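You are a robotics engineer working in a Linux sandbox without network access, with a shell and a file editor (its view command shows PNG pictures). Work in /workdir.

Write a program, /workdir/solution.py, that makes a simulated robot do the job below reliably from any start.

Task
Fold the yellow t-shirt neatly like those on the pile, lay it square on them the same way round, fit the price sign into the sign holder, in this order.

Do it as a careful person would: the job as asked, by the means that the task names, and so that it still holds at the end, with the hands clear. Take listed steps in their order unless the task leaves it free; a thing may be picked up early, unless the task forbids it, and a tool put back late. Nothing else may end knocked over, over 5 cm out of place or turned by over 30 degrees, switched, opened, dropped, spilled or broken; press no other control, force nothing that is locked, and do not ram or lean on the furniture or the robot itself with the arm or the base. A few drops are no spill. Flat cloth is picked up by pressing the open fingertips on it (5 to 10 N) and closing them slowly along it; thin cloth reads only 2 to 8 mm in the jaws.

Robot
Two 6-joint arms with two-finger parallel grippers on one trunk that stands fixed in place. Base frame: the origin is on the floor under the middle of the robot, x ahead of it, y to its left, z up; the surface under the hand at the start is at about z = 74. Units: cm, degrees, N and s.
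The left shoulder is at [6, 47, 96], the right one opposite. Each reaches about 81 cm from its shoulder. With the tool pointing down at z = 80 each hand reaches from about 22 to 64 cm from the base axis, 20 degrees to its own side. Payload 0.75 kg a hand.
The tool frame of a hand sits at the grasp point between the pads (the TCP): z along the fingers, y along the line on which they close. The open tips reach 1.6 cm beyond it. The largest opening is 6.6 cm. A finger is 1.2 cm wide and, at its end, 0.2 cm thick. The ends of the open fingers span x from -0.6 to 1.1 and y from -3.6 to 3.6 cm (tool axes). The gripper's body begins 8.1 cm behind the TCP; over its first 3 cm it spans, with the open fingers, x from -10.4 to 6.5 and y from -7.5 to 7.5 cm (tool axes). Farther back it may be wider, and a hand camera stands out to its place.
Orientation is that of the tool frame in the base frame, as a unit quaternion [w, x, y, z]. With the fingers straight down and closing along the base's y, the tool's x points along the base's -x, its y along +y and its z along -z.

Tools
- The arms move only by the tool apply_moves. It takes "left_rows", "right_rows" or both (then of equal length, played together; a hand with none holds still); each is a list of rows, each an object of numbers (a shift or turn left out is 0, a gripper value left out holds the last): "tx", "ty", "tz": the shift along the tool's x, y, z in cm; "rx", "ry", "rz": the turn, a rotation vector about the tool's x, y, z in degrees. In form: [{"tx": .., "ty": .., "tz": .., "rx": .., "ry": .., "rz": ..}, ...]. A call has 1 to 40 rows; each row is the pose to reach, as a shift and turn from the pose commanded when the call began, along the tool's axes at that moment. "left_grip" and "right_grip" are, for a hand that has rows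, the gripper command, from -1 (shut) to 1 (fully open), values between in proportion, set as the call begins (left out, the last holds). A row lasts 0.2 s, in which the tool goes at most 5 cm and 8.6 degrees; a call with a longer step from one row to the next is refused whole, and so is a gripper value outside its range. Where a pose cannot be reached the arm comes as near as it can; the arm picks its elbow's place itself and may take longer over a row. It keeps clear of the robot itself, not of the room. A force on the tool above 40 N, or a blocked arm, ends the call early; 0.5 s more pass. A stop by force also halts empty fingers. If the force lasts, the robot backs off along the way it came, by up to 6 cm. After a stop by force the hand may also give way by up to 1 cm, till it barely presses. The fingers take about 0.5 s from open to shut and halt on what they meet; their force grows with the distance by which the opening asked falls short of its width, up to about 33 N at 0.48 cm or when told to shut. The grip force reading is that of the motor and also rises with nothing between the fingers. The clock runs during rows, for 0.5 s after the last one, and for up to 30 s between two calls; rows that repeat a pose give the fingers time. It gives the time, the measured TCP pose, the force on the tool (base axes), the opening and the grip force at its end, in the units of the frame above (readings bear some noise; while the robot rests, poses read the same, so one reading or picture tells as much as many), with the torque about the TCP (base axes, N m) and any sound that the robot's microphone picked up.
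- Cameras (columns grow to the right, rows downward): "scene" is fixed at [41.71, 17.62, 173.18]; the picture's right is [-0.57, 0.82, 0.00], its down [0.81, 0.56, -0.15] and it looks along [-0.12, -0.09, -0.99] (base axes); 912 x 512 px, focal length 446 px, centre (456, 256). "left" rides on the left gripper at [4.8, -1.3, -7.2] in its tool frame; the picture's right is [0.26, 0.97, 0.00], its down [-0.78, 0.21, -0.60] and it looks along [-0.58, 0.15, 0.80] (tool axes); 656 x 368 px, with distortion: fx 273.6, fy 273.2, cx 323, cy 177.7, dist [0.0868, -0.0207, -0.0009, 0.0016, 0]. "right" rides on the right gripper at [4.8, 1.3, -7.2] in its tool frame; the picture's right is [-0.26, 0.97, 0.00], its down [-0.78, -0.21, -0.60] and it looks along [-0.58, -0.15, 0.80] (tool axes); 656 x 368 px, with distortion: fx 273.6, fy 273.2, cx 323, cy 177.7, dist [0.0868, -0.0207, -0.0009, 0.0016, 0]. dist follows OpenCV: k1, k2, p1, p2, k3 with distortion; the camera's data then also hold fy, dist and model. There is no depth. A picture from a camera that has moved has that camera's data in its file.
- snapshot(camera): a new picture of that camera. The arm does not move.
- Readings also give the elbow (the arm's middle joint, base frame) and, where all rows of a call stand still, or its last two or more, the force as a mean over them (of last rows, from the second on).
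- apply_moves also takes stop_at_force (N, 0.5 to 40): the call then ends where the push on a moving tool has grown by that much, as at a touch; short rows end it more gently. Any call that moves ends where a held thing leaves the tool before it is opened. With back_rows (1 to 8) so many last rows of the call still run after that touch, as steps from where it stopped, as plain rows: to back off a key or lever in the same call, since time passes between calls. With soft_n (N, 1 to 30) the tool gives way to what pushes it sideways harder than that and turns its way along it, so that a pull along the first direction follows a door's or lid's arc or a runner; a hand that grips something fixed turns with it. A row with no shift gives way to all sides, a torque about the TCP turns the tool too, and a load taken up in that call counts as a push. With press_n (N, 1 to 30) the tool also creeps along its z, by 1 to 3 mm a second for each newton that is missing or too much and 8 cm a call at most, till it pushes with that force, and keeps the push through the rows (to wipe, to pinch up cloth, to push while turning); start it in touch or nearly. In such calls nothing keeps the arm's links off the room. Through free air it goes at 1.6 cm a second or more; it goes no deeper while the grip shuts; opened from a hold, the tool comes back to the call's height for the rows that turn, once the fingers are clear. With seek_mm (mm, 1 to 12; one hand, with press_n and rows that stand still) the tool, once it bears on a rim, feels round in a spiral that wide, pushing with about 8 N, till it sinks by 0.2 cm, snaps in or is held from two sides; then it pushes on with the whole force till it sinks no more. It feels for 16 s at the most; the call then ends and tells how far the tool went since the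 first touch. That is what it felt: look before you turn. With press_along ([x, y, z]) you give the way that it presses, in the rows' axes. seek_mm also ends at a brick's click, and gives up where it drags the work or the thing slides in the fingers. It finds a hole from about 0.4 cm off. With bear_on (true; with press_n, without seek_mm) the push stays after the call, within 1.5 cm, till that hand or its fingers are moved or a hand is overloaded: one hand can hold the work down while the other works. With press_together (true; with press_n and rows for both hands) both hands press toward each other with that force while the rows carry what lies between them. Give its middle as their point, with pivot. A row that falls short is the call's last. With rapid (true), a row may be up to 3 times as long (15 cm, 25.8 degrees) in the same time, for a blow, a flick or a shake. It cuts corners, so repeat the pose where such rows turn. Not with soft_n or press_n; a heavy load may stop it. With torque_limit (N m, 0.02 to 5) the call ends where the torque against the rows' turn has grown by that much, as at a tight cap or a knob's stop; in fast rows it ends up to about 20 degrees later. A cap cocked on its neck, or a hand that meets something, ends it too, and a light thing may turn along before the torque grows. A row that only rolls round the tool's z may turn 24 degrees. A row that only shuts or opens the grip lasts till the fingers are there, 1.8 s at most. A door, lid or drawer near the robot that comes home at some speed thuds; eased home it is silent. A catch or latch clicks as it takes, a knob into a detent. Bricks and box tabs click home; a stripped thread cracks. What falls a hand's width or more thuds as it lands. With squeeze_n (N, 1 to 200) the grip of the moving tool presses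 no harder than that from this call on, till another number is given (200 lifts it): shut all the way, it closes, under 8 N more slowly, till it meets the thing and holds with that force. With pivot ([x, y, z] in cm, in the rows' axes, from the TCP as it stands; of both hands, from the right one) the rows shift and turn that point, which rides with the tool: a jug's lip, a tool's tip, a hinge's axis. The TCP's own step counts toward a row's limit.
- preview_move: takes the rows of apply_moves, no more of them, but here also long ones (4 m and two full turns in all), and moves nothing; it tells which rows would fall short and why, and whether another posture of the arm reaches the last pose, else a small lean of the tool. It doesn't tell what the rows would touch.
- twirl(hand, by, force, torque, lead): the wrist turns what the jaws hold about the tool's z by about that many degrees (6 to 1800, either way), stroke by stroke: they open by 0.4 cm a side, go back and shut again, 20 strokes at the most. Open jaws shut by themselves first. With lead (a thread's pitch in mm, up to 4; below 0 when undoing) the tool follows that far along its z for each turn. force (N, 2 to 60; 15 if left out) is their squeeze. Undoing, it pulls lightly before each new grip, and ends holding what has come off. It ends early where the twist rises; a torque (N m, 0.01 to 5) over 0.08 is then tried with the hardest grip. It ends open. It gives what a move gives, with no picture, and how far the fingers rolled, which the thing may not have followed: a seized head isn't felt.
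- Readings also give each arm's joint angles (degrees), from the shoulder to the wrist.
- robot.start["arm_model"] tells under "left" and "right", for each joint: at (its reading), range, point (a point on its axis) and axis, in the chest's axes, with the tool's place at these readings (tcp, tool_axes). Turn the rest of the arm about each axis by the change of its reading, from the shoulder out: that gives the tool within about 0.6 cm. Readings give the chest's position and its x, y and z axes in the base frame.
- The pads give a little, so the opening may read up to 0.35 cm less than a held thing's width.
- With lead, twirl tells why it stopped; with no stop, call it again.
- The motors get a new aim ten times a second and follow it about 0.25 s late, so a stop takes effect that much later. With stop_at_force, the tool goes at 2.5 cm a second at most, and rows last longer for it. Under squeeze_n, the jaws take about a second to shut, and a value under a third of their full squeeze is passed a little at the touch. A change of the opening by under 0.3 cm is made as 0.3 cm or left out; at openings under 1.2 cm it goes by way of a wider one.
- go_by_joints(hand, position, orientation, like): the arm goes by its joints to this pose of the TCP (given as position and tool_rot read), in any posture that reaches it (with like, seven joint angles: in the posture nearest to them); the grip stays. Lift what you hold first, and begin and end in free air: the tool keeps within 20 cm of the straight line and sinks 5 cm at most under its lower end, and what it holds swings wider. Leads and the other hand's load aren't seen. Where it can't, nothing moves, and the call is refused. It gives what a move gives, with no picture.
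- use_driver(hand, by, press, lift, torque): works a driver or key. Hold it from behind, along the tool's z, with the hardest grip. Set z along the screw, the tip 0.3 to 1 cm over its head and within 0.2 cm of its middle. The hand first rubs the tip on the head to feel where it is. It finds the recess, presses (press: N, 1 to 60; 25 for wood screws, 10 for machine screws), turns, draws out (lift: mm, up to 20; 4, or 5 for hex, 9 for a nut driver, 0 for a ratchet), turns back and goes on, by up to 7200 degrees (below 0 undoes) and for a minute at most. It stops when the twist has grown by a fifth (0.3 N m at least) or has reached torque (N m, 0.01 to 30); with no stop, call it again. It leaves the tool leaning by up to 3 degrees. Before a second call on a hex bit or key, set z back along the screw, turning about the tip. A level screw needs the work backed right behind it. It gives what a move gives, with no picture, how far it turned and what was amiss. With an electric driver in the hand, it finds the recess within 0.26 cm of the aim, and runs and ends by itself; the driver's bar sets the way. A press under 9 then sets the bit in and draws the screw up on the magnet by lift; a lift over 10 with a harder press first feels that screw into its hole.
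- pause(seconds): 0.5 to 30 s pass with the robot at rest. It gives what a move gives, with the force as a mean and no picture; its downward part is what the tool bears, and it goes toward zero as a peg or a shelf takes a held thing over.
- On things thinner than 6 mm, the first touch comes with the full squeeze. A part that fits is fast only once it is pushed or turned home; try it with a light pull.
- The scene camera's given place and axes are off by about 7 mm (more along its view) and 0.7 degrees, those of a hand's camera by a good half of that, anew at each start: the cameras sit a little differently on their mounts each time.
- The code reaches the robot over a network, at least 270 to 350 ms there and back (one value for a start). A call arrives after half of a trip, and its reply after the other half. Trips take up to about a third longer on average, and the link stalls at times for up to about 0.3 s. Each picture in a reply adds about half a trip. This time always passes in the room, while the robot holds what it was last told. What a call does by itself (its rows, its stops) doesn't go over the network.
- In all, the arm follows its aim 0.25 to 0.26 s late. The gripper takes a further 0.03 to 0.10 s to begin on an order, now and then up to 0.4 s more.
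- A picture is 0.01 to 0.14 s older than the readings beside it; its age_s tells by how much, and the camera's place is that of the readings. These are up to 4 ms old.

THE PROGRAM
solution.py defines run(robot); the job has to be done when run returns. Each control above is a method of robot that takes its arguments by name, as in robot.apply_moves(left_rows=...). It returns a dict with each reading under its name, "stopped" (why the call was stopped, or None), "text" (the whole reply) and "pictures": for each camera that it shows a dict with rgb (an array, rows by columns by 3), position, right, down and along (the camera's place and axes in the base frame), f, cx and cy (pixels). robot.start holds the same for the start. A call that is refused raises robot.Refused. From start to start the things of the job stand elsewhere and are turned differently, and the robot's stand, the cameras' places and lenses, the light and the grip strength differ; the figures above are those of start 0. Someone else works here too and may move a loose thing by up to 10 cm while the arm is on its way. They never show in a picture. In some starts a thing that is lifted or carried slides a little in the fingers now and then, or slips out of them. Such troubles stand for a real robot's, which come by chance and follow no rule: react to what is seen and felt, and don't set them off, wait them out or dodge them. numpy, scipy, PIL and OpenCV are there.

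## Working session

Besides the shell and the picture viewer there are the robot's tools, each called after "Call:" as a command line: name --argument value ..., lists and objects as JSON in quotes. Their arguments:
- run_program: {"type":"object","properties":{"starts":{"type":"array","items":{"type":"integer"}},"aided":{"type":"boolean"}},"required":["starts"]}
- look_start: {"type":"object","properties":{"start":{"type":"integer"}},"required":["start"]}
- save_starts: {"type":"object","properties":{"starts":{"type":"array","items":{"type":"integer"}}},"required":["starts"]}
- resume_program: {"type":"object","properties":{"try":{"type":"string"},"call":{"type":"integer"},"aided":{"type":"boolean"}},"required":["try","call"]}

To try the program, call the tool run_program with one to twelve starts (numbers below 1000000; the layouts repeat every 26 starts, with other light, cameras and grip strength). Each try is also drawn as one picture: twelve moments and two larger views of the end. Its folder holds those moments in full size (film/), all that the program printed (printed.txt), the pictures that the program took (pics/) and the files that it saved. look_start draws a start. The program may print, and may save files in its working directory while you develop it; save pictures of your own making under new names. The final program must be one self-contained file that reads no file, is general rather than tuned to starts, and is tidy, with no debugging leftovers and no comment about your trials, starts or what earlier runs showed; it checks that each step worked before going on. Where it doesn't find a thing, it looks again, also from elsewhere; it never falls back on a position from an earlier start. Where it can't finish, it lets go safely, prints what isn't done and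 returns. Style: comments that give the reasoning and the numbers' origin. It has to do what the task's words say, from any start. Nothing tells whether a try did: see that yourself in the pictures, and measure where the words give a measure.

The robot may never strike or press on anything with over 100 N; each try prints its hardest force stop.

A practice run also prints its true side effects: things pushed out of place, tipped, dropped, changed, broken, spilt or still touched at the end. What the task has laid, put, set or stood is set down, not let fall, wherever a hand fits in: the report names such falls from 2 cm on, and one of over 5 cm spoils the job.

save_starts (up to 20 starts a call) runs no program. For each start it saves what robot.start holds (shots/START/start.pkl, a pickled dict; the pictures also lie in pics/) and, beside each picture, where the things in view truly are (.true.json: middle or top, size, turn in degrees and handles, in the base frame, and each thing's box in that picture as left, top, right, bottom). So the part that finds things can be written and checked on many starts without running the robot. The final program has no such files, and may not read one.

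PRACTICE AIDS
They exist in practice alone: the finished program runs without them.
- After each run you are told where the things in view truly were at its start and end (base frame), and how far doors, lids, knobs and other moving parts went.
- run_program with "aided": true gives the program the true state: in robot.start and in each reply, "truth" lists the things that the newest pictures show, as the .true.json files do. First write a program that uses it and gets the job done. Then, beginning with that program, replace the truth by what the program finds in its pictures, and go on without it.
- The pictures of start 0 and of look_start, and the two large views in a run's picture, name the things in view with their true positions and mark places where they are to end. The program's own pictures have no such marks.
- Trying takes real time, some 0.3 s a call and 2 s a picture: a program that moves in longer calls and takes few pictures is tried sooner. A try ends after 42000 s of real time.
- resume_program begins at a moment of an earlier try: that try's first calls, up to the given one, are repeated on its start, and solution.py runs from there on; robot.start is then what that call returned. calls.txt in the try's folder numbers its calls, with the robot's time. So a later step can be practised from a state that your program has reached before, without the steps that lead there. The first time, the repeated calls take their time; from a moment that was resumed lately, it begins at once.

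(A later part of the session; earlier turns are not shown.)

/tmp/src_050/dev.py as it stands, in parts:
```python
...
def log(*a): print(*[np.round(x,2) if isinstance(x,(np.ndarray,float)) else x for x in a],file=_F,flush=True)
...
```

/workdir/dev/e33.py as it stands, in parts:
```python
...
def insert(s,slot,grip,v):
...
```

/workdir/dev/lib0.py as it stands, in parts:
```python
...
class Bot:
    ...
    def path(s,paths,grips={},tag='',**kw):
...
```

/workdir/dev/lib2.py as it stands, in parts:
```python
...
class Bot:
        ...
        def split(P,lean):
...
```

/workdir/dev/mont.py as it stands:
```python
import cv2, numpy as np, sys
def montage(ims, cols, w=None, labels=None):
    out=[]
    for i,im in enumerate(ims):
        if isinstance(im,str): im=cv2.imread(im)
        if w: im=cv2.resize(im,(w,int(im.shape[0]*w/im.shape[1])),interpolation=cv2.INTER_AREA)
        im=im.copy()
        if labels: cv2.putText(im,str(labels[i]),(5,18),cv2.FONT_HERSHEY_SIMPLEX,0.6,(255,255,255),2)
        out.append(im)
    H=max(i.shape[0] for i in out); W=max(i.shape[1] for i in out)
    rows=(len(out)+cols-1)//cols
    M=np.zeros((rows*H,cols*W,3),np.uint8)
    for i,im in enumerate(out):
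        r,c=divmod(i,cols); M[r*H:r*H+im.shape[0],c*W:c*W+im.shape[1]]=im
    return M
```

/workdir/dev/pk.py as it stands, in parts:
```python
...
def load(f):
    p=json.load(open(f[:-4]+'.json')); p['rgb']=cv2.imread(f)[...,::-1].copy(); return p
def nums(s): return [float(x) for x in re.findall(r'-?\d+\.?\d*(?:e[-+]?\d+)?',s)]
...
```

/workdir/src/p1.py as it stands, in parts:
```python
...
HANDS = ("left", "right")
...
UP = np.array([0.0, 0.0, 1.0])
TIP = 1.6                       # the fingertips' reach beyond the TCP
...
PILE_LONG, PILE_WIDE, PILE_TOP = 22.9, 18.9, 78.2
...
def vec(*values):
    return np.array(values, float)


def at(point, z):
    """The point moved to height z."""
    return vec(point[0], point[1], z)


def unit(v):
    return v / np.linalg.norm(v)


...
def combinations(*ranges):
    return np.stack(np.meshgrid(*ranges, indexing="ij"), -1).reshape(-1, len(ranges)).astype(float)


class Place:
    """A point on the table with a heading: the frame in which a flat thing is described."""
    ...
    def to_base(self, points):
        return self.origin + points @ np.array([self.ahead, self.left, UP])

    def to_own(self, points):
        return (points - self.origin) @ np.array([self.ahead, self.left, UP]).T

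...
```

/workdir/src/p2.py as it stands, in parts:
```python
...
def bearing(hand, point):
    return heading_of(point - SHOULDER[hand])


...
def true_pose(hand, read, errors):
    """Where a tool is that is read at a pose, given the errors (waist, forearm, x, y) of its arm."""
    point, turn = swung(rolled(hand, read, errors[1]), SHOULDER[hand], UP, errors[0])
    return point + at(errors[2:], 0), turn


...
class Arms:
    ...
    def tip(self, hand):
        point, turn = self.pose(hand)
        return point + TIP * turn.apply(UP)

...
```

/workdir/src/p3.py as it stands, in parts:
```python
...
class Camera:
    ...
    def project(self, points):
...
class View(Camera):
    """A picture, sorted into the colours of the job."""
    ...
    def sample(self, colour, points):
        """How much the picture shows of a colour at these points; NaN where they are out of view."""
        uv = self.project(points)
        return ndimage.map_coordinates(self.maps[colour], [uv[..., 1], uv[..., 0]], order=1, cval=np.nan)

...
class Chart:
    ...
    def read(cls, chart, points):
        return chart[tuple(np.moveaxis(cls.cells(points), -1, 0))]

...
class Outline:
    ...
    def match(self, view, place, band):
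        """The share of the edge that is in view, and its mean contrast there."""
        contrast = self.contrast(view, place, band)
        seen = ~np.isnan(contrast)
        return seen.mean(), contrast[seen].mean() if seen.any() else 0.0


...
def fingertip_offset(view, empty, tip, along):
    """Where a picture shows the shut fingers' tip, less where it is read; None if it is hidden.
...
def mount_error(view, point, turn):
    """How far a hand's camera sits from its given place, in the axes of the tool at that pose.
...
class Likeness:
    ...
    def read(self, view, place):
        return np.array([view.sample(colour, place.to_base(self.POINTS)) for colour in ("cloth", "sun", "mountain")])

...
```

Call:
run_program --starts '[235,233,302,305,212,242,304,244,157,175,224,247]' --aided true

```text
start 235: the program ran to its end; ended at 156 s after 91 calls; force stops 0; side effects: none; picture: runs/051_start235/film.png
truly, at the start (base frame, cm): yellow t-shirt middle [54.6, 22.5, 77.2], its own corners (two of the hem, then the upper outer ends) [[46.5, 24.6, 74.2], [53.6, 23.4, 74.2], [54.7, 11.1, 74.1], [52.5, 31.6, 74.1]], the middle of its top edge [60.6, 17.0, 74.5], 19% lying open; price sign middle [40.5, -13.0, 76.5], turned -100.0 degrees; sign holder top [38.5, -4.0, 74.6], turned -90.0 degrees; folded yellow t-shirt middle [57.2, -1.8, 77.1], turned -76.0 degrees; folded yellow t-shirt middle [57.1, -0.9, 75.0], turned -78.0 degrees; lacquer tin middle [46.0, -31.0, 77.1], turned 0.0 degrees; lacquer tin middle [47.0, -41.0, 77.1], turned 0.0 degrees
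truly, at the end (base frame, cm): yellow t-shirt middle [54.6, 22.5, 77.2], its own corners (two of the hem, then the upper outer ends) [[46.5, 24.6, 74.2], [53.6, 23.4, 74.2], [54.7, 11.1, 74.1], [52.5, 31.6, 74.1]], the middle of its top edge [60.6, 17.0, 74.5], 19% lying open; price sign middle [34.6, -15.7, 76.5], turned -87.0 degrees; sign holder top [38.5, -4.0, 74.6], turned -90.0 degrees; lacquer tin middle [45.5, -51.0, 77.1], turned 0.0 degrees; lacquer tin middle [47.0, -41.0, 77.1], turned 0.0 degrees

start 233: the program ran to its end; ended at 253 s after 120 calls; force stops 0; side effects: fair pile was pushed out of place; picture: runs/051_start233/film.png
truly, at the start (base frame, cm): yellow t-shirt middle [57.1, 24.5, 77.2], its own corners (two of the hem, then the upper outer ends) [[48.9, 25.7, 74.2], [56.0, 25.3, 74.2], [58.5, 13.2, 74.1], [54.0, 33.3, 74.1]], the middle of its top edge [63.7, 19.8, 74.5], 19% lying open; price sign middle [46.6, -17.8, 76.5], turned -70.0 degrees; sign holder top [43.5, -4.0, 74.6], turned -90.0 degrees; folded yellow t-shirt middle [64.4, -1.7, 77.1], turned -67.0 degrees; lacquer tin middle [51.0, -31.0, 77.1], turned 0.0 degrees; folded yellow t-shirt middle [64.1, -1.5, 75.0], turned -70.0 degrees
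truly, at the end (base frame, cm): yellow t-shirt middle [57.1, 24.5, 77.2], its own corners (two of the hem, then the upper outer ends) [[48.9, 25.7, 74.2], [56.0, 25.3, 74.2], [58.5, 13.2, 74.1], [54.0, 33.3, 74.1]], the middle of its top edge [63.7, 19.8, 74.5], 19% lying open; price sign middle [40.0, -15.2, 76.5], turned -88.0 degrees; sign holder top [43.5, -4.0, 74.6], turned -90.0 degrees; lacquer tin middle [50.5, -51.0, 77.1], turned 0.0 degrees; striped napkin middle [55.9, 66.3, 76.5], its own corners [[48.1, 67.8, 74.1], [52.1, 60.0, 74.2], [51.5, 57.2, 74.1], [66.1, 70.6, 75.0]], 19% lying open; lacquer tin middle [52.0, -41.0, 77.1], turned 0.0 degrees

start 302: the program ran to its end; ended at 109 s after 58 calls; force stops 0; side effects: none; picture: runs/051_start302/film.png
truly, at the start (base frame, cm): yellow t-shirt middle [57.1, 33.7, 77.2], its own corners (two of the hem, then the upper outer ends) [[49.6, 30.0, 74.2], [55.8, 33.7, 74.2], [64.6, 25.2, 74.1], [49.5, 39.1, 74.1]], the middle of its top edge [65.2, 33.5, 74.5], 19% lying open; price sign middle [32.4, -7.5, 76.5], turned -120.0 degrees; sign holder top [33.5, 1.0, 74.6], turned -90.0 degrees; folded yellow t-shirt middle [56.0, -2.8, 77.1], turned -91.0 degrees; lacquer tin middle [41.0, -26.0, 77.1], turned 0.0 degrees; folded yellow t-shirt middle [55.9, -2.7, 75.0], turned -94.0 degrees; lacquer tin middle [42.0, -36.0, 77.1], turned 0.0 degrees; striped napkin middle [45.9, 71.3, 76.5], its own corners [[38.1, 72.8, 74.1], [42.1, 65.0, 74.2], [41.5, 62.2, 74.1], [56.1, 75.6, 75.0]], 19% lying open
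truly, at the end (base frame, cm): yellow t-shirt middle [57.1, 33.7, 77.2], its own corners (two of the hem, then the upper outer ends) [[49.6, 30.0, 74.2], [55.8, 33.7, 74.2], [64.6, 25.2, 74.1], [49.5, 39.1, 74.1]], the middle of its top edge [65.2, 33.5, 74.5], 19% lying open; price sign middle [32.4, -7.5, 76.5], turned -120.0 degrees; sign holder top [33.5, 1.0, 74.6], turned -90.0 degrees; striped napkin middle [45.9, 71.3, 76.5], its own corners [[38.1, 72.8, 74.1], [42.1, 65.0, 74.2], [41.5, 62.2, 74.1], [56.1, 75.6, 75.0]], 19% lying open; lacquer tin middle [40.5, -46.0, 77.1], turned 0.0 degrees; lacquer tin middle [42.0, -36.0, 77.1], turned 0.0 degrees

start 305: the program ran to its end; ended at 112 s after 59 calls; force stops 0; side effects: fair pile was pushed out of place; picture: runs/051_start305/film.png
truly, at the start (base frame, cm): yellow t-shirt middle [60.5, 17.1, 77.2], its own corners (two of the hem, then the upper outer ends) [[52.3, 16.2, 74.2], [59.3, 17.6, 74.2], [64.7, 6.5, 74.1], [55.3, 24.9, 74.1]], the middle of its top edge [68.1, 14.2, 74.5], 19% lying open; price sign middle [34.6, -15.6, 76.5], turned -66.0 degrees; sign holder top [38.5, -14.0, 74.6], turned -90.0 degrees; folded yellow t-shirt middle [57.4, -16.0, 77.1], turned -83.0 degrees; folded yellow t-shirt middle [57.5, -15.3, 75.0], turned -86.0 degrees; lacquer tin middle [46.0, -41.0, 77.1], turned 0.0 degrees
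truly, at the end (base frame, cm): yellow t-shirt middle [60.5, 17.1, 77.2], its own corners (two of the hem, then the upper outer ends) [[52.3, 16.2, 74.2], [59.3, 17.6, 74.2], [64.7, 6.5, 74.1], [55.3, 24.9, 74.1]], the middle of its top edge [68.1, 14.2, 74.5], 19% lying open; price sign middle [34.6, -15.6, 76.5], turned -66.0 degrees; sign holder top [38.5, -14.0, 74.6], turned -90.0 degrees; lacquer tin middle [45.5, -61.0, 77.1], turned 0.0 degrees; lacquer tin middle [47.0, -51.0, 77.1], turned 0.0 degrees; striped napkin middle [50.9, 56.3, 76.5], its own corners [[43.1, 57.8, 74.1], [47.0, 50.0, 74.2], [46.5, 47.2, 74.1], [61.1, 60.6, 75.0]], 19% lying open; lacquer tin middle [46.0, -41.0, 77.1], turned 0.0 degrees

start 212: the program ran to its end; ended at 193 s after 93 calls; force stops 0; side effects: fair pile was pushed out of place; picture: runs/051_start212/film.png
truly, at the start (base frame, cm): yellow t-shirt middle [59.2, 42.2, 77.2], its own corners (two of the hem, then the upper outer ends) [[51.2, 40.0, 74.2], [57.9, 42.4, 74.2], [64.9, 32.3, 74.1], [52.9, 49.0, 74.1]], the middle of its top edge [67.2, 40.4, 74.5], 19% lying open; price sign middle [39.5, -7.9, 76.5], turned -74.0 degrees; sign holder top [38.5, 6.0, 74.6], turned -90.0 degrees; lacquer tin middle [46.0, -21.0, 77.1], turned 0.0 degrees; lacquer tin middle [47.0, -31.0, 77.1], turned 0.0 degrees; folded yellow t-shirt middle [66.2, 11.4, 77.1], turned -86.0 degrees; folded yellow t-shirt middle [66.3, 12.0, 75.0], turned -89.0 degrees
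truly, at the end (base frame, cm): yellow t-shirt middle [59.2, 42.2, 77.2], its own corners (two of the hem, then the upper outer ends) [[51.2, 40.0, 74.2], [57.9, 42.4, 74.2], [64.9, 32.3, 74.1], [52.9, 49.0, 74.1]], the middle of its top edge [67.2, 40.4, 74.5], 19% lying open; price sign middle [34.3, -4.9, 76.5], turned -91.0 degrees; sign holder top [38.5, 6.0, 74.6], turned -90.0 degrees; lacquer tin middle [45.5, -41.0, 77.1], turned 0.0 degrees

start 242: the program ran to its end; ended at 106 s after 56 calls; force stops 0; side effects: fair pile was pushed out of place; picture: runs/051_start242/film.png
truly, at the start (base frame, cm): yellow t-shirt middle [55.2, 25.8, 77.2], its own corners (two of the hem, then the upper outer ends) [[47.1, 23.6, 74.2], [53.9, 26.1, 74.2], [60.9, 15.9, 74.1], [48.8, 32.7, 74.1]], the middle of its top edge [63.1, 24.0, 74.5], 19% lying open; price sign middle [31.2, -22.5, 76.5], turned -103.0 degrees; sign holder top [33.5, -14.0, 74.6], turned -90.0 degrees; folded yellow t-shirt middle [50.3, -16.3, 77.1], turned -74.0 degrees; folded yellow t-shirt middle [50.1, -15.5, 75.0], turned -77.0 degrees; lacquer tin middle [41.0, -41.0, 77.1], turned 0.0 degrees
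truly, at the end (base frame, cm): yellow t-shirt middle [55.2, 25.8, 77.2], its own corners (two of the hem, then the upper outer ends) [[47.1, 23.6, 74.2], [53.9, 26.1, 74.2], [60.9, 15.9, 74.1], [48.8, 32.7, 74.1]], the middle of its top edge [63.1, 24.0, 74.5], 19% lying open; price sign middle [31.2, -22.5, 76.5], turned -103.0 degrees; sign holder top [33.5, -14.0, 74.6], turned -90.0 degrees; lacquer tin middle [40.5, -61.0, 77.1], turned 0.0 degrees; lacquer tin middle [42.0, -51.0, 77.1], turned 0.0 degrees; striped napkin middle [45.9, 56.3, 76.5], its own corners [[38.0, 57.8, 74.1], [42.0, 50.0, 74.2], [41.5, 47.3, 74.1], [56.0, 60.6, 75.0]], 19% lying open; lacquer tin middle [41.0, -41.0, 77.1], turned 0.0 degrees

start 304: the program ran to its end; ended at 179 s after 92 calls; force stops 0; side effects: fair pile was pushed out of place; picture: runs/051_start304/film.png
truly, at the start (base frame, cm): yellow t-shirt middle [56.0, 39.6, 77.2], its own corners (two of the hem, then the upper outer ends) [[47.8, 38.0, 74.2], [54.7, 40.0, 74.2], [61.0, 29.4, 74.1], [50.0, 46.9, 74.1]], the middle of its top edge [63.8, 37.3, 74.5], 19% lying open; price sign middle [50.3, -12.3, 76.5], turned -67.0 degrees; sign holder top [43.5, 1.0, 74.6], turned -90.0 degrees; lacquer tin middle [51.0, -26.0, 77.1], turned 0.0 degrees
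truly, at the end (base frame, cm): yellow t-shirt middle [56.0, 39.6, 77.2], its own corners (two of the hem, then the upper outer ends) [[47.8, 38.0, 74.2], [54.7, 40.0, 74.2], [61.0, 29.4, 74.1], [50.0, 46.9, 74.1]], the middle of its top edge [63.8, 37.3, 74.5], 19% lying open; price sign middle [40.1, -10.5, 76.5], turned -86.0 degrees; sign holder top [43.5, 1.0, 74.6], turned -90.0 degrees; lacquer tin middle [50.5, -46.0, 77.1], turned 0.0 degrees; striped napkin middle [55.9, 71.3, 76.5], its own corners [[48.1, 72.8, 74.1], [52.1, 65.0, 74.2], [51.5, 62.2, 74.1], [66.1, 75.6, 75.0]], 19% lying open

start 244: the program ran to its end; ended at 80 s after 44 calls; force stops 0; side effects: none; picture: runs/051_start244/film.png
truly, at the start (base frame, cm): yellow t-shirt middle [62.5, 32.0, 77.2], its own corners (two of the hem, then the upper outer ends) [[54.5, 29.6, 74.2], [61.1, 32.2, 74.2], [68.5, 22.3, 74.1], [55.9, 38.7, 74.1]], the middle of its top edge [70.5, 30.5, 74.5], 19% lying open; price sign middle [38.0, -10.9, 76.5], turned -93.0 degrees; sign holder top [38.5, -4.0, 74.6], turned -90.0 degrees; folded yellow t-shirt middle [55.5, -2.1, 77.1], turned -68.0 degrees; folded yellow t-shirt middle [55.2, -1.8, 75.0], turned -70.0 degrees; lacquer tin middle [46.0, -31.0, 77.1], turned 0.0 degrees; lacquer tin middle [47.0, -41.0, 77.1], turned 0.0 degrees; striped napkin middle [50.9, 66.3, 76.5], its own corners [[43.0, 67.8, 74.1], [47.0, 60.0, 74.2], [46.5, 57.3, 74.1], [61.0, 70.6, 75.0]], 19% lying open
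truly, at the end (base frame, cm): yellow t-shirt middle [62.5, 32.0, 77.2], its own corners (two of the hem, then the upper outer ends) [[54.5, 29.6, 74.2], [61.1, 32.2, 74.2], [68.5, 22.3, 74.1], [55.9, 38.7, 74.1]], the middle of its top edge [70.5, 30.5, 74.5], 19% lying open; price sign middle [38.0, -10.9, 76.5], turned -93.0 degrees; sign holder top [38.5, -4.0, 74.6], turned -90.0 degrees; lacquer tin middle [45.5, -51.0, 77.1], turned 0.0 degrees; striped napkin middle [50.9, 66.3, 76.5], its own corners [[43.0, 67.8, 74.1], [47.0, 60.0, 74.2], [46.5, 57.3, 74.1], [61.0, 70.6, 75.0]], 19% lying open; lacquer tin middle [47.0, -41.0, 77.1], turned 0.0 degrees

start 157: the program ran to its end; ended at 154 s after 92 calls; force stops 0; side effects: none; picture: runs/051_start157/film.png
truly, at the start (base frame, cm): yellow t-shirt middle [54.6, 22.5, 77.2], its own corners (two of the hem, then the upper outer ends) [[46.5, 24.6, 74.2], [53.6, 23.4, 74.2], [54.7, 11.1, 74.1], [52.5, 31.6, 74.1]], the middle of its top edge [60.6, 17.0, 74.5], 19% lying open; price sign middle [40.5, -13.0, 76.5], turned -100.0 degrees; sign holder top [38.5, -4.0, 74.6], turned -90.0 degrees; folded yellow t-shirt middle [57.2, -1.8, 77.1], turned -76.0 degrees; folded yellow t-shirt middle [57.1, -0.9, 75.0], turned -78.0 degrees; lacquer tin middle [46.0, -31.0, 77.1], turned 0.0 degrees; lacquer tin middle [47.0, -41.0, 77.1], turned 0.0 degrees
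truly, at the end (base frame, cm): yellow t-shirt middle [54.6, 22.5, 77.2], its own corners (two of the hem, then the upper outer ends) [[46.5, 24.6, 74.2], [53.6, 23.4, 74.2], [54.7, 11.1, 74.1], [52.5, 31.6, 74.1]], the middle of its top edge [60.6, 17.0, 74.5], 19% lying open; price sign middle [34.6, -15.0, 76.5], turned -90.0 degrees; sign holder top [38.5, -4.0, 74.6], turned -90.0 degrees; lacquer tin middle [45.5, -51.0, 77.1], turned 0.0 degrees; striped napkin middle [50.9, 66.3, 76.5], its own corners [[43.1, 67.8, 74.1], [47.1, 60.0, 74.2], [46.5, 57.2, 74.1], [61.1, 70.6, 75.0]], 19% lying open; lacquer tin middle [47.0, -41.0, 77.1], turned 0.0 degrees

start 175: the program ran to its end; ended at 102 s after 54 calls; force stops 0; side effects: fair pile was pushed out of place; picture: runs/051_start175/film.png
truly, at the start (base frame, cm): yellow t-shirt middle [60.5, 17.1, 77.2], its own corners (two of the hem, then the upper outer ends) [[52.3, 16.2, 74.2], [59.3, 17.6, 74.2], [64.7, 6.5, 74.1], [55.3, 24.9, 74.1]], the middle of its top edge [68.1, 14.2, 74.5], 19% lying open; price sign middle [34.6, -15.6, 76.5], turned -66.0 degrees; sign holder top [38.5, -14.0, 74.6], turned -90.0 degrees; folded yellow t-shirt middle [57.4, -16.0, 77.1], turned -83.0 degrees; folded yellow t-shirt middle [57.5, -15.3, 75.0], turned -86.0 degrees; lacquer tin middle [46.0, -41.0, 77.1], turned 0.0 degrees
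truly, at the end (base frame, cm): yellow t-shirt middle [60.5, 17.1, 77.2], its own corners (two of the hem, then the upper outer ends) [[52.3, 16.2, 74.2], [59.3, 17.6, 74.2], [64.7, 6.5, 74.1], [55.3, 24.9, 74.1]], the middle of its top edge [68.1, 14.2, 74.5], 19% lying open; price sign middle [34.6, -15.6, 76.5], turned -66.0 degrees; sign holder top [38.5, -14.0, 74.6], turned -90.0 degrees; lacquer tin middle [45.5, -61.0, 77.1], turned 0.0 degrees; lacquer tin middle [47.0, -51.0, 77.1], turned 0.0 degrees; lacquer tin middle [46.0, -41.0, 77.1], turned 0.0 degrees

start 224: the program ran to its end; ended at 109 s after 58 calls; force stops 0; side effects: none; picture: runs/051_start224/film.png
truly, at the start (base frame, cm): yellow t-shirt middle [57.1, 33.7, 77.2], its own corners (two of the hem, then the upper outer ends) [[49.6, 30.0, 74.2], [55.8, 33.7, 74.2], [64.6, 25.2, 74.1], [49.5, 39.1, 74.1]], the middle of its top edge [65.2, 33.5, 74.5], 19% lying open; price sign middle [32.4, -7.5, 76.5], turned -120.0 degrees; sign holder top [33.5, 1.0, 74.6], turned -90.0 degrees; folded yellow t-shirt middle [56.0, -2.8, 77.1], turned -91.0 degrees; folded yellow t-shirt middle [55.9, -2.7, 75.0], turned -94.0 degrees; lacquer tin middle [41.0, -26.0, 77.1], turned 0.0 degrees; cinnamon tin middle [65.0, 60.0, 76.3], turned -90.0 degrees; lacquer tin middle [42.0, -36.0, 77.1], turned 0.0 degrees; striped napkin middle [45.9, 71.3, 76.5], its own corners [[38.1, 72.8, 74.1], [42.1, 65.0, 74.2], [41.5, 62.2, 74.1], [56.1, 75.6, 75.0]], 19% lying open
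truly, at the end (base frame, cm): yellow t-shirt middle [57.1, 33.7, 77.2], its own corners (two of the hem, then the upper outer ends) [[49.6, 30.0, 74.2], [55.8, 33.7, 74.2], [64.6, 25.2, 74.1], [49.5, 39.1, 74.1]], the middle of its top edge [65.2, 33.5, 74.5], 19% lying open; price sign middle [32.4, -7.5, 76.5], turned -120.0 degrees; sign holder top [33.5, 1.0, 74.6], turned -90.0 degrees; lacquer tin middle [40.5, -46.0, 77.1], turned 0.0 degrees; striped napkin middle [45.9, 71.3, 76.5], its own corners [[38.1, 72.8, 74.1], [42.1, 65.0, 74.2], [41.5, 62.2, 74.1], [56.1, 75.6, 75.0]], 19% lying open; lacquer tin middle [42.0, -36.0, 77.1], turned 0.0 degrees

start 247: the program ran to its end; ended at 172 s after 87 calls; force stops 0; side effects: fair pile was pushed out of place; picture: runs/051_start247/film.png
truly, at the start (base frame, cm): yellow t-shirt middle [61.2, 29.7, 77.2], its own corners (two of the hem, then the upper outer ends) [[52.9, 30.2, 74.2], [60.0, 30.4, 74.2], [63.5, 18.5, 74.1], [57.3, 38.2, 74.1]], the middle of its top edge [68.2, 25.5, 74.5], 19% lying open; price sign middle [45.5, -14.4, 76.5], turned -102.0 degrees; sign holder top [38.5, -4.0, 74.6], turned -90.0 degrees; folded yellow t-shirt middle [59.2, 3.4, 77.1], turned -117.0 degrees; folded yellow t-shirt middle [59.0, 4.3, 75.0], turned -119.0 degrees; lacquer tin middle [46.0, -31.0, 77.1], turned 0.0 degrees
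truly, at the end (base frame, cm): yellow t-shirt middle [61.2, 29.7, 77.2], its own corners (two of the hem, then the upper outer ends) [[52.9, 30.2, 74.2], [60.0, 30.4, 74.2], [63.5, 18.5, 74.1], [57.3, 38.2, 74.1]], the middle of its top edge [68.2, 25.5, 74.5], 19% lying open; price sign middle [34.0, -15.8, 76.5], turned -89.0 degrees; sign holder top [38.5, -4.0, 74.6], turned -90.0 degrees; lacquer tin middle [45.5, -51.0, 77.1], turned 0.0 degrees; striped napkin middle [50.9, 66.3, 76.5], its own corners [[43.1, 67.8, 74.1], [47.1, 60.0, 74.2], [46.5, 57.2, 74.1], [61.1, 70.6, 75.0]], 19% lying open; lacquer tin middle [47.0, -41.0, 77.1], turned 0.0 degrees
```

```bash
cd /workdir; sed -n 1,25p dev/pk.py; cat > dev/sun0.py <<'E'
import sys,pickle,os; sys.path.insert(0,'/workdir/dev')
from pk import *
np.set_printoptions(precision=2,suppress=True,linewidth=240,sign=' ',floatmode='fixed')
def data(d):
    L=open(d+'/log.txt').read().split('\n'); S=pickle.load(open(d+'/snaps.pkl','rb'))
    for c in ('scene','left','right'):
        fs=sorted(glob.glob(d+f'/pics/*_{c}.png')); sc=[s for s in S if s['camera']==c]
        for s,f in zip(sc[::-1],fs[::-1]): s['file']=f
    return L,{s['n']:s for s in S}
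def rd(s,h):
    w,x,y,z=s[h+'_tool_rot']; return np.array(s[h+'_position'],float),Rot.from_quat([x,y,z,w])
if __name__=='__main__':
  rows=[]
  for n in sys.argv[2].split():
    L,S=data(f'runs/{sys.argv[1]}_start{n}')
    ks=[int(l.split()[3]) for l in L if l.startswith('LOOK sun')]
    rows.append(np.hstack([cv2.resize(cv2.imread(S[k]['file']),None,fx=.6,fy=.6) for k in ks]))
  cv2.imwrite('view/a.jpg',np.vstack(rows))
E
python3 dev/sun0.py 051 "235 302 305 304"; ls runs/051_start235/pics | head -50 | tr '\n' ' '
```

```text
"""pk.py run "starts" [pattern] [scale]: bare pile and packet in the pile's frame, calibrated camera"""
import sys,glob,re,json,numpy as np,cv2; sys.path.insert(0,'/workdir/dev')
from mont import montage
src=''.join(open(f'/workdir/src/p{i}.py').read() for i in(1,2,3)); log=lambda *a:None; exec(src)
def load(f):
    p=json.load(open(f[:-4]+'.json')); p['rgb']=cv2.imread(f)[...,::-1].copy(); return p
def nums(s): return [float(x) for x in re.findall(r'-?\d+\.?\d*(?:e[-+]?\d+)?',s)]
def shots(d):
    fs=sorted(glob.glob(d+'/pics/*_scene.png')); lines=open(d+'/log.txt').read().split('\n')
    cnt=np.cumsum([bool(re.match(r'  snap \d+ scene',l)) for l in lines]); off=len(fs)-1-cnt[-1]
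    c=nums(next(l for l in lines if l.startswith('CAL'))); err=(np.array(c[1:4]),Rot.from_rotvec(c[4:7],degrees=True))
    def get(pat,k=0,dd=0):
        hits=[i for i,l in enumerate(lines) if re.search(pat,l)]
        if not hits or k>=len(hits): return None
        p=load(fs[cnt[hits[k]]+off+dd]); v=View(p,*err); v.rgb=p['rgb']; return v
    return lines,get
def rect(v,P,z,s,R=(16,16),marks=True):
    g=np.stack(np.meshgrid(np.arange(R[0],-R[0],-1/s),np.arange(R[1],-R[1],-1/s),z,indexing='ij'),-1)[:,:,0]
    uv=v.project(P.to_base(g)).astype(np.float32); im=cv2.remap(v.rgb,uv[...,0],uv[...,1],cv2.INTER_CUBIC)[...,::-1].copy()
    for m,c in((0,(255,255,255)),(2.5,(0,0,255)))[:2*marks]:
        cv2.rectangle(im,(int((R[1]-9.45-m)*s),int((R[0]-11.45-m)*s)),(int((R[1]+9.45+m)*s),int((R[0]+11.45+m)*s)),c,1)
    return im
def pile_of(lines):
    l=next(l for l in lines if l.startswith('DOUBLED PLAN')); q=nums(l); F=Place(vec(q[0],q[1],0),q[2]); return Place(vec(q[3],q[4],0),q[5]) if len(q)>3 else Place(F(11.2,-3.3),q[2])
if __name__=='__main__':
000_left.json 000_left.png 000_right.json 000_right.png 000_scene.json 000_scene.png 004_scene.json 004_scene.png 007_scene.json 007_scene.png 009_scene.json 009_scene.png 011_scene.json 011_scene.png 013_scene.json 013_scene.png 018_scene.json 018_scene.png 019_scene.json 019_scene.png 020_scene.json 020_scene.png 023_right.json 023_right.png 029_right.json 029_right.png 040_right.json 040_right.png 073_scene.json 073_scene.png 076_scene.json 076_scene.png 085_scene.json 085_scene.png 086_scene.json 086_scene.png 088_left.json 088_left.png 092_left.json 092_left.png 095_left.json 095_left.png 100_right.json 100_right.png 104_right.json 104_right.png 107_right.json 107_right.png 111_scene.json 111_scene.png 
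```

View /workdir/view/a.jpg

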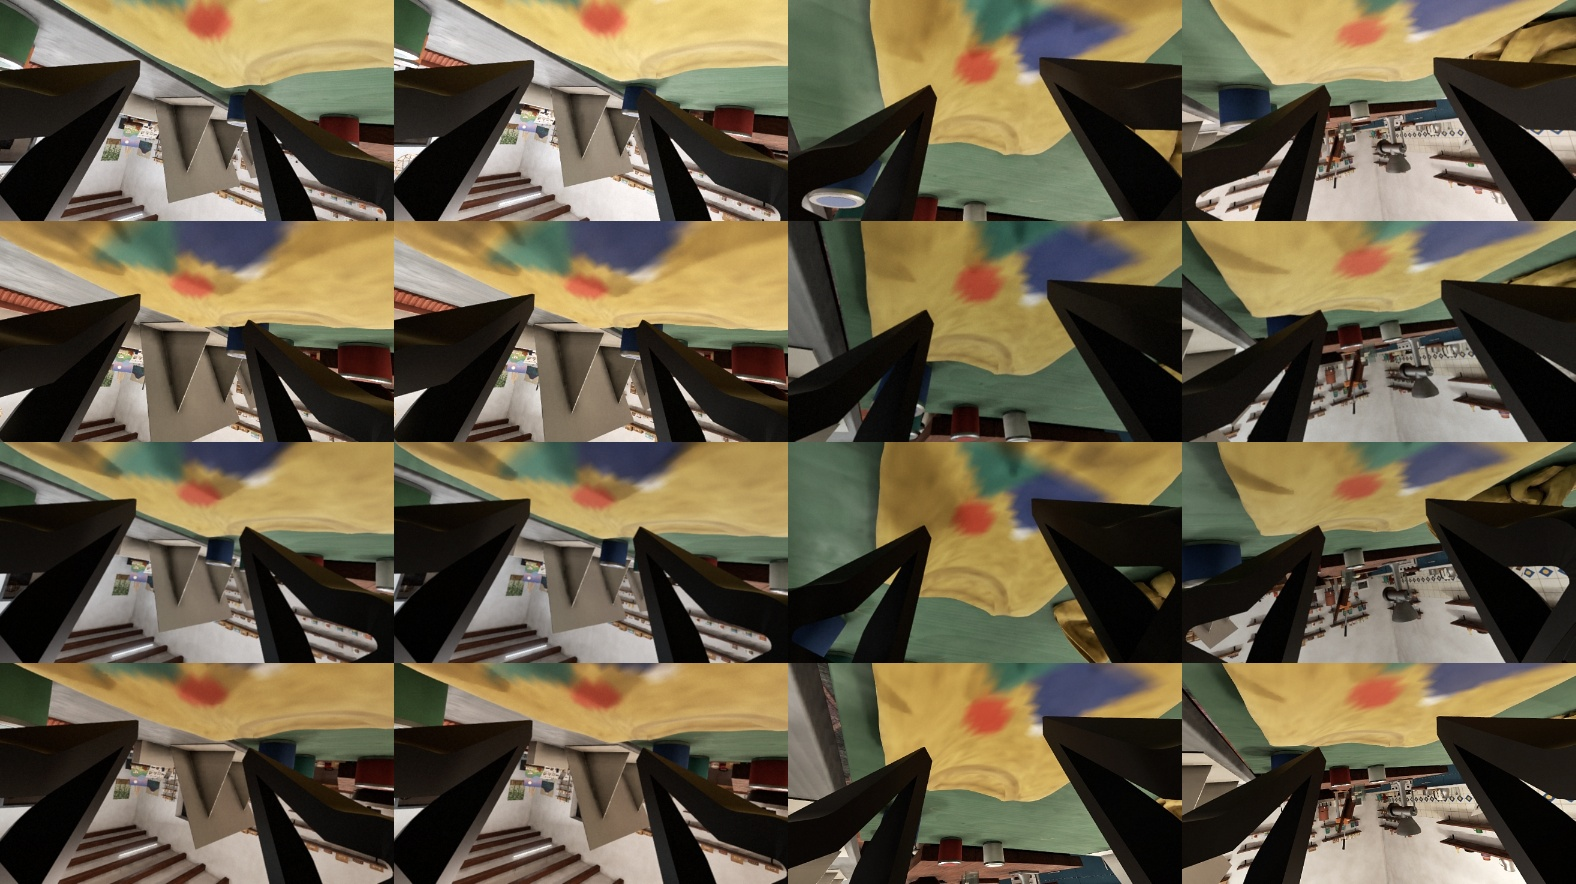

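```bash
cd /workdir && cat > dev/sun1.py <<'E'
import sys; sys.path.insert(0,'/workdir/dev')
from sun0 import *
def sun_at(v,near,z=PILE_TOP,R=4):
    g=at(near,z)+combinations(np.arange(-R,R,.08),np.arange(-R,R,.08),[0]); w=np.nan_to_num(v.sample('sun',g))>0.5
    return g[w].mean(0),w.sum()*.0064
def hv(s,h,err,mount):
    p=load(s['file']); read=rd(s,h); true=true_pose(h,read,err); turn=true[1]*read[1].inv(); lens=np.array(p['position'])-read[0]
    return View(p,true[0]+turn.apply(lens)+true[1].apply(mount)-read[0]-lens,turn)
D={}
for d in sorted(glob.glob(f'runs/{sys.argv[1]}_start*'),key=lambda d:int(d.split('start')[1])%26):
    n=int(d.split('start')[1]); L,S=data(d); c=nums(next(l for l in L if l.startswith('CAL'))); err=(np.array(c[1:4]),Rot.from_rotvec(c[4:7],degrees=True)); E={'left':np.array(c[7:11]),'right':np.array(c[11:15])}
    ic=next(i for i,l in enumerate(L) if l.startswith('CAL')); ks=[int(l.split()[1]) for l in L[:ic] if re.match(r'  snap \d+ scene',l)]
    p0=load(S[ks[0]]['file']); empty=View(p0); sight=[]; bg=[]
    for j,k in enumerate(ks[1:]):
        s=S[k]; v=View(load(s['file']))
        for h in HANDS:
            point,turn=rd(s,h); tip=point+TIP*turn.apply(UP); o=fingertip_offset(v,empty,tip,turn.apply(UP))
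            if o is not None:
                sight.append((h,(point,turn),v.project(tip+o),np.array(s[h+'_joint angles']),j))
                bg.append(np.nanmean(empty.sample('grey',Place(tip+o,bearing(h,tip)).to_base(combinations(np.arange(0,1.3,.15),np.arange(-1,1.1,.15),[tip[2]])))))
    q=nums(next(l for l in L if l.startswith('PILEAT'))); P=Place(vec(q[1],q[2],0),q[4]); sv=View(load(S[int(q[0])]['file']),*err)
    ss,a=sun_at(sv,P(-1,-2.35))
    looks=[l.split() for l in L if l.startswith('LOOK sun')]
    T=[t for l in looks for t in S[int(l[3])]['truth'].get('folded yellow t-shirt',[]) if t['centre'][2]>76]
    PT=Place(vec(*T[0]['centre']),T[0]['yaw']+90); st=PT(-1,-2.35,PILE_TOP)
    M={}
    for l in L:
        if l.startswith('MOUNTPIC'): h,k=l.split()[1:]; M[h]=mount_error(View(load(S[int(k)]['file'])),*rd(S[int(k)],h))
    out=[]; LK=[]
    for l in looks:
        h,s=l[2],S[int(l[3])]; m=M[h] if M[h] is not None else np.zeros(3); v=hv(s,h,E[h],m); p,a2=sun_at(v,ss); out.append('%s%s %.1f'%(h[0],(p-ss)[:2],a2/a))
        v0=hv(s,h,np.zeros(4),m); p1,_=sun_at(v0,ss,R=6); read=rd(s,h)
        LK.append((h,read,read[1].inv().apply(v0.position-read[0]),read[1].inv().apply(unit(p1-v0.position)),np.array(s[h+'_joint angles'])))
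    print('%2d'%(n%26),n,'scene-true',(ss-st)[:2],'own',P.to_own(ss)[:2],'%.1f'%a,*out)
    print('        mounts',M['left'],M['right'],next(l for l in L if l.startswith('MOUNT ')))
    p0.pop('rgb'); D[n]=dict(pic=p0,sight=sight,bg=bg,sunpx=sv.project(ss),PT=(PT.origin,PT.heading),looks=LK,cal=c)
pickle.dump(D,open(f'/tmp/sun{sys.argv[1]}.pkl','wb'))
E
python3 dev/sun1.py 051
```

```text
 1 157 scene-true [-0.23  0.44] own [-0.95 -2.25] 4.5 l[-1.71  2.23] 0.4 l[-2.32  2.67] 0.3 r[-0.96 -0.66] 1.0 r[-1.93 -1.09] 0.5
        mounts [-0.06  0.36 -0.18] [ 0.65 -0.06  0.05] MOUNT [ 0.69 -0.05 -0.03] [0.74 0.87]
 1 235 scene-true [ 0.23  0.47] own [-0.78 -2.30] 2.8 l[-2.70  2.33] 0.7 l[-3.13  2.75] 0.5 r[-0.95 -1.01] 1.3 r[ nan  nan] 0.0
        mounts [ 0.22 -0.02 -0.08] [ 0.30 -0.19 -0.21] MOUNT [ 0.28 -0.15 -0.21] [0.7  0.92]
 4 212 scene-true [ 0.08  1.30] own [-0.89 -2.42] 4.0 l[-1.03 -0.22] 1.1 l[-1.27  0.25] 0.9 r[-0.96 -1.34] 1.0 r[-1.88 -1.88] 0.6
        mounts [ 0.25  0.24 -0.40] [-0.13  0.04  0.13] MOUNT [-0.1   0.09  0.02] [0.77 0.91]
 8 242 scene-true [ 0.20 -0.10] own [-0.87 -2.32] 3.0 l[-2.57  2.38] 0.6 l[-2.55  2.36] 0.6 r[-0.78 -0.40] 1.4 r[ nan  nan] 0.0
        mounts [ 0.63 -0.05 -0.54] [ 0.56 -0.51 -0.44] MOUNT [ 0.56 -0.48 -0.46] [0.6  0.85]
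10 244 scene-true [-0.46  0.11] own [-1.21 -2.39] 3.4 l[-0.62  0.66] 0.7 l[-0.83  1.37] 0.3 r[-0.64 -0.75] 1.0 r[ nan  nan] 0.0
        mounts [ 0.25  0.15 -0.34] [ 0.24 -0.36  0.30] MOUNT [ 0.29 -0.33  0.35] [0.62 0.95]
13 247 scene-true [-0.43  0.25] own [-0.86 -2.45] 4.7 l[-1.16  0.83] 0.7 l[-1.15  0.86] 0.7 r[-0.49 -0.38] 1.0 r[-1.05 -0.74] 0.5
        mounts [-0.22 -0.02  0.06] [ 0.18 -0.06  0.06] MOUNT [ 0.15 -0.06  0.09] [0.71 0.95]
16 224 scene-true [-0.78  0.33] own [-0.58 -2.56] 4.2 l[-0.43  0.36] 0.9 l[-0.67  0.64] 0.7 r[ 0.00 -0.59] 1.0 r[-0.59 -0.88] 0.3
        mounts [ 0.26  0.03  0.03] [-0.08 -0.41  0.04] MOUNT [-0.05 -0.42  0.03] [0.7  0.86]
16 302 scene-true [-0.43  0.49] own [-1.15 -2.18] 3.8 l[-0.92  0.46] 0.8 l[-0.90  0.48] 0.8 r[-0.29 -0.80] 1.2 r[-0.81 -1.21] 0.6
        mounts [ 0.94 -0.14  0.03] [-0.08 -0.28  0.75] MOUNT [-0.12 -0.29  0.74] [0.78 0.89]
18 304 scene-true [-0.07 -0.07] own [-1.06 -2.35] 4.5 l[-2.42  1.96] 0.7 l[-2.46  1.98] 0.7 r[-0.85 -0.33] 0.9 r[-1.57 -0.82] 0.6
        mounts [ 0.09 -0.00 -0.17] [-0.17 -0.16  0.39] MOUNT [-0.19 -0.18  0.38] [0.81 0.93]
19 305 scene-true [-0.79  0.23] own [-0.77 -2.49] 5.0 l[-0.37  0.70] 0.7 l[-0.39  0.73] 0.6 r[ 0.13 -0.43] 0.9 r[-0.38 -0.49] 0.6
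        mounts [ 0.21  0.26 -0.29] [ 0.09  0.17 -0.42] MOUNT [ 0.1   0.16 -0.41] [0.7  0.83]
19 175 scene-true [-0.47  0.24] own [-0.93 -2.43] 5.0 l[-0.63  0.48] 0.8 l[-0.62  0.49] 0.8 r[-0.25 -0.33] 1.1 r[-0.68 -0.60] 1.0
        mounts [ 0.09  0.29  0.33] [ 0.18  0.17 -0.24] MOUNT [ 0.2   0.18 -0.36] [0.7 0.8]
25 233 scene-true [ 0.23  0.09] own [-0.86 -2.50] 5.0 l[ nan  nan] 0.0 l[ nan  nan] 0.0 r[-1.07 -0.46] 0.9 r[-2.78 -0.90] 0.3
        mounts [-0.36  0.08  0.42] [ 0.32  0.01  0.27] MOUNT [0.33 0.02 0.23] [0.88 0.96]/workdir/dev/sun1.py:5: RuntimeWarning: Mean of empty slice.
  return g[w].mean(0),w.sum()*.0064
numpy/_core/_methods.py:136: RuntimeWarning: invalid value encountered in divide
  ret = um.true_divide(
```

```bash
cd /workdir && sed -n 40,43p runs/051_start233/calls.txt | cut -c1-420; grep -h "drag" runs/051_start233/log.txt | head -8 | cut -c1-200; for r in 046 048 050; do for d in runs/${r}_start*; do n=${d##*start}; grep -h -m1 "^HELD AT" $d/log.txt | sed "s/^/$((n%26)) $n /" | cut -c1-120; done; done | sort -n | awk '{print}' | sed 's/{.*//' ; python3 - <<'E'
import pickle
s=pickle.load(open('/workdir/shots/26/start.pkl','rb'))
for h in ('left',):
    m=s['arm_model'][h]
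    print(m)
E
```

```text
40 84.7 s apply_moves
41 86.2 s apply_moves
42 87.6 s apply_moves
43 89.2 s apply_moves
[61 drag t=125.3 w=129] r [63.2 -8.6 81.9] e[-0.2 -0.1 -0.3] F[0 1 2] o6.57 g0.0 q[ 43   9  44 -15] 
[62 drag t=126.7 w=130] r [63.2 -8.6 79.4] e[-0.5 -0.3 -0.7] F[-7 -5  4] o6.57 g0.0 q[ 43   9  42 -15] 
[63 drag t=128.5 w=132] r [63.5 -8.4 79.2] e[-0.2 -0.1 -0.9] F[-7 -5  6] o6.57 g0.0 q[ 42   9  42 -15] 
[64 drag t=132.0 w=136] r [56.4 -8.7 79. ] e[ 1.2 -0.5 -0.2] F[9 2 9] o6.54 g0.1 q[ 73 -15  24  23] 
[65 drag t=133.2 w=137] r [54.9 -8.7 83. ] e[-1.6  0.  -3.9] F[ 0  0 -3] o6.57 g0.0 q[ 72 -11  34  18] 
[71 drag t=152.2 w=155] r [56.9  1.8 81.6] e[-0.  -0.3 -0.5] F[1 1 1] o6.57 g0.0 q[40  0 41  0] 
[72 drag t=153.8 w=156] r [56.8  1.9 79.4] e[-0.2 -0.4 -0.7] F[-7 -6  4] o6.57 g0.0 q[39  0 40  0] 
[73 drag t=155.6 w=158] r [57.   2.1 79.1] e[-0.  -0.2 -1. ] F[-6 -6  8] o6.57 g0.0 q[38  0 39  0] 
1 157 HELD AT [ 3.29 -8.24 78.36] [20.67 -8.97 78.91] [-7.71 -4.84 78.36] [ 9.67 -5.57 78.91] 
1 235 HELD AT [ 5.29 -8.15 78.24] [19.6  -7.5  78.88] [-6.64 -4.65 78.24] [ 7.68 -4.19 78.88] 
1 261 HELD AT [ 2.96 -8.1  78.31] [20.12 -7.68 78.94] [-8.87 -4.36 78.31] [ 8.3  -4.12 78.94] 
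1 287 HELD AT [ 4.56 -8.32 78.28] [17.24 -7.76 78.9 ] [-7.88 -3.7  78.28] [ 4.79 -2.93 78.9 ] 
2 210 HELD AT [ 2.95 -8.12 79.67] [19.84 -8.37 79.28] [-8.92 -4.03 79.67] [ 7.93 -5.13 79.28] 
4 212 HELD AT [ 2.61 -8.05 79.15] [19.58 -8.05 78.68] [-9.72 -2.83 79.15] [ 7.23 -3.57 78.68] 
5 213 HELD AT [ 4.14 -7.94 79.14] [20.26 -7.82 78.42] [-7.9  -5.34 79.14] [ 8.2  -6.15 78.42] 
8 216 HELD AT [ 2.9  -8.2  78.73] [19.41 -8.1  79.28] [-9.12 -3.2  78.73] [ 7.39 -2.92 79.28] 
8 268 HELD AT [ 2.69 -8.34 78.67] [20.08 -8.25 79.14] [-8.84 -5.26 78.67] [ 8.54 -4.54 79.14] 
9 217 HELD AT [ 3.1  -8.35 78.91] [20.22 -8.01 78.75] [-8.52 -3.78 78.91] [ 8.6  -3.51 78.75] 
9 243 HELD AT [ 4.36 -8.28 78.8 ] [17.7  -8.28 78.76] [-8.44 -4.27 78.8 ] [ 4.89 -4.8  78.76] 
10 244 HELD AT [ 4.65 -8.25 79.35] [19.87 -8.88 79.05] [-8.97 -4.44 79.35] [ 6.18 -6.04 79.05] 
10 270 HELD AT [ 2.99 -7.99 79.33] [20.25 -8.11 78.99] [-9.3  -3.95 79.33] [ 7.94 -4.63 78.99] 
12 246 HELD AT [ 2.28 -8.19 78.18] [20.16 -8.18 78.64] [-9.63 -5.81 78.18] [ 8.24 -6.2  78.64] 
13 221 HELD AT [ 4.32 -8.05 79.48] [19.42 -8.78 79.08] [-10.02  -3.09  79.48] [ 4.92 -5.4  79.08] 
15 249 HELD AT [ 3.56 -8.11 77.12] [19.72 -8.39 79.11] [-8.38 -3.28 77.12] [ 7.77 -3.45 79.11] 
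16 224 HELD AT [ 2.53 -8.39 79.4 ] [20.28 -8.51 79.14] [-9.22 -2.91 79.4 ] [ 8.53 -2.64 79.14] 
16 224 HELD AT [ 4.98 -8.07 79.37] [17.32 -8.51 79.25] [-8.98 -3.35 79.37] [ 3.35 -4.1  79.25] 
16 250 HELD AT [ 4.   -8.71 77.32] [20.72 -8.69 79.12] [-11.    -5.97  77.32] [ 5.6  -7.98 79.12] 
16 302 HELD AT [ 4.45 -8.39 79.27] [20.24 -8.34 79.2 ] [-9.02 -4.61 79.27] [ 6.77 -5.09 79.2 ] 
17 225 HELD AT [ 2.9  -7.82 79.09] [19.89 -7.95 78.73] [-9.15 -4.33 79.09] [ 7.82 -5.   78.73] 
17 251 HELD AT [ 2.84 -8.08 78.97] [19.89 -7.5  78.87] [-9.11 -3.91 78.97] [ 7.95 -3.66 78.87] 
18 226 HELD AT [ 2.92 -8.31 78.94] [19.85 -7.53 79.08] [-8.97 -3.27 78.94] [ 7.95 -2.32 79.08] 
18 304 HELD AT [ 3.4  -8.15 78.95] [19.16 -7.25 79.06] [-7.82 -3.61 78.95] [ 7.97 -3.47 79.06] 
19 227 HELD AT [ 2.86 -8.24 79.34] [20.04 -8.46 79.26] [-9.11 -3.73 79.34] [ 8.06 -4.32 79.26] 
19 253 HELD AT [ 2.29 -8.57 79.37] [19.97 -8.28 79.27] [-9.02 -3.43 79.37] [ 8.67 -3.65 79.27] 
19 253 HELD AT [ 4.36 -8.6  79.39] [19.86 -8.37 79.24] [-9.3  -3.6  79.39] [ 6.18 -4.27 79.24] 
19 305 HELD AT [ 5.34 -8.75 79.72] [20.22 -8.81 79.41] [-8.52 -6.57 79.72] [ 6.27 -8.19 79.41] 
22 256 HELD AT [ 2.65 -8.27 79.03] [20.03 -8.09 78.82] [-9.04 -4.06 79.03] [ 8.34 -4.57 78.82] 
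23 231 HELD AT [ 2.86 -8.01 78.52] [20.01 -8.33 79.09] [-9.29 -3.66 78.52] [ 7.85 -4.35 79.09] 
24 310 HELD AT [ 4.51 -8.12 79.32] [17.8  -8.27 78.76] [-8.97 -3.93 79.32] [ 4.3  -4.63 78.76] 
25 233 HELD AT [ 2.95 -8.27 78.79] [19.98 -7.95 78.57] [-8.72 -3.91 78.79] [ 8.31 -3.96 78.57] 
25 259 HELD AT [ 3.3  -8.06 78.8 ] [19.97 -7.19 78.67] [-8.65 -5.47 78.8 ] [ 8.02 -4.36 78.67] 
{'at': [23.34, -10.07, 0.0, 104.53, -0.07, 86.06, 23.27], 'range': [[-175.0, 175.0], [-104.0, 70.0], [0.0, 0.0], [2.0, 178.0], [-175.0, 175.0], [-105.0, 126.0], [-175.0, 175.0]], 'point': [[6.0, 47.0, -4.8], [6.0, 47.0, 0.0], [6.0, 47.0, 0.0], [6.57, 46.75, 30.58], [24.88, 38.85, 29.02], [34.03, 34.91, 28.24], [33.95, 34.95, 17.77]], 'axis': [[0.0, 0.0, -1.0], [0.3962, 0.9182, 0.0], [0.0, 0.0, 0.0], [0.3962, 0.9182, 0.0], [-0.9154, 0.395, 0.0778], [0.3963, 0.9181, 0.0012], [0.0079, -0.0047, 1.0]], 'slides': [False, False, False, False, False, False, False], 'tcp': [33.88, 35.0, 8.27], 'tool_axes': [[-1.0, 0.0005, 0.0071], [0.0005, 1.0, 0.0047], [-0.0071, 0.0047, -1.0]]}
```

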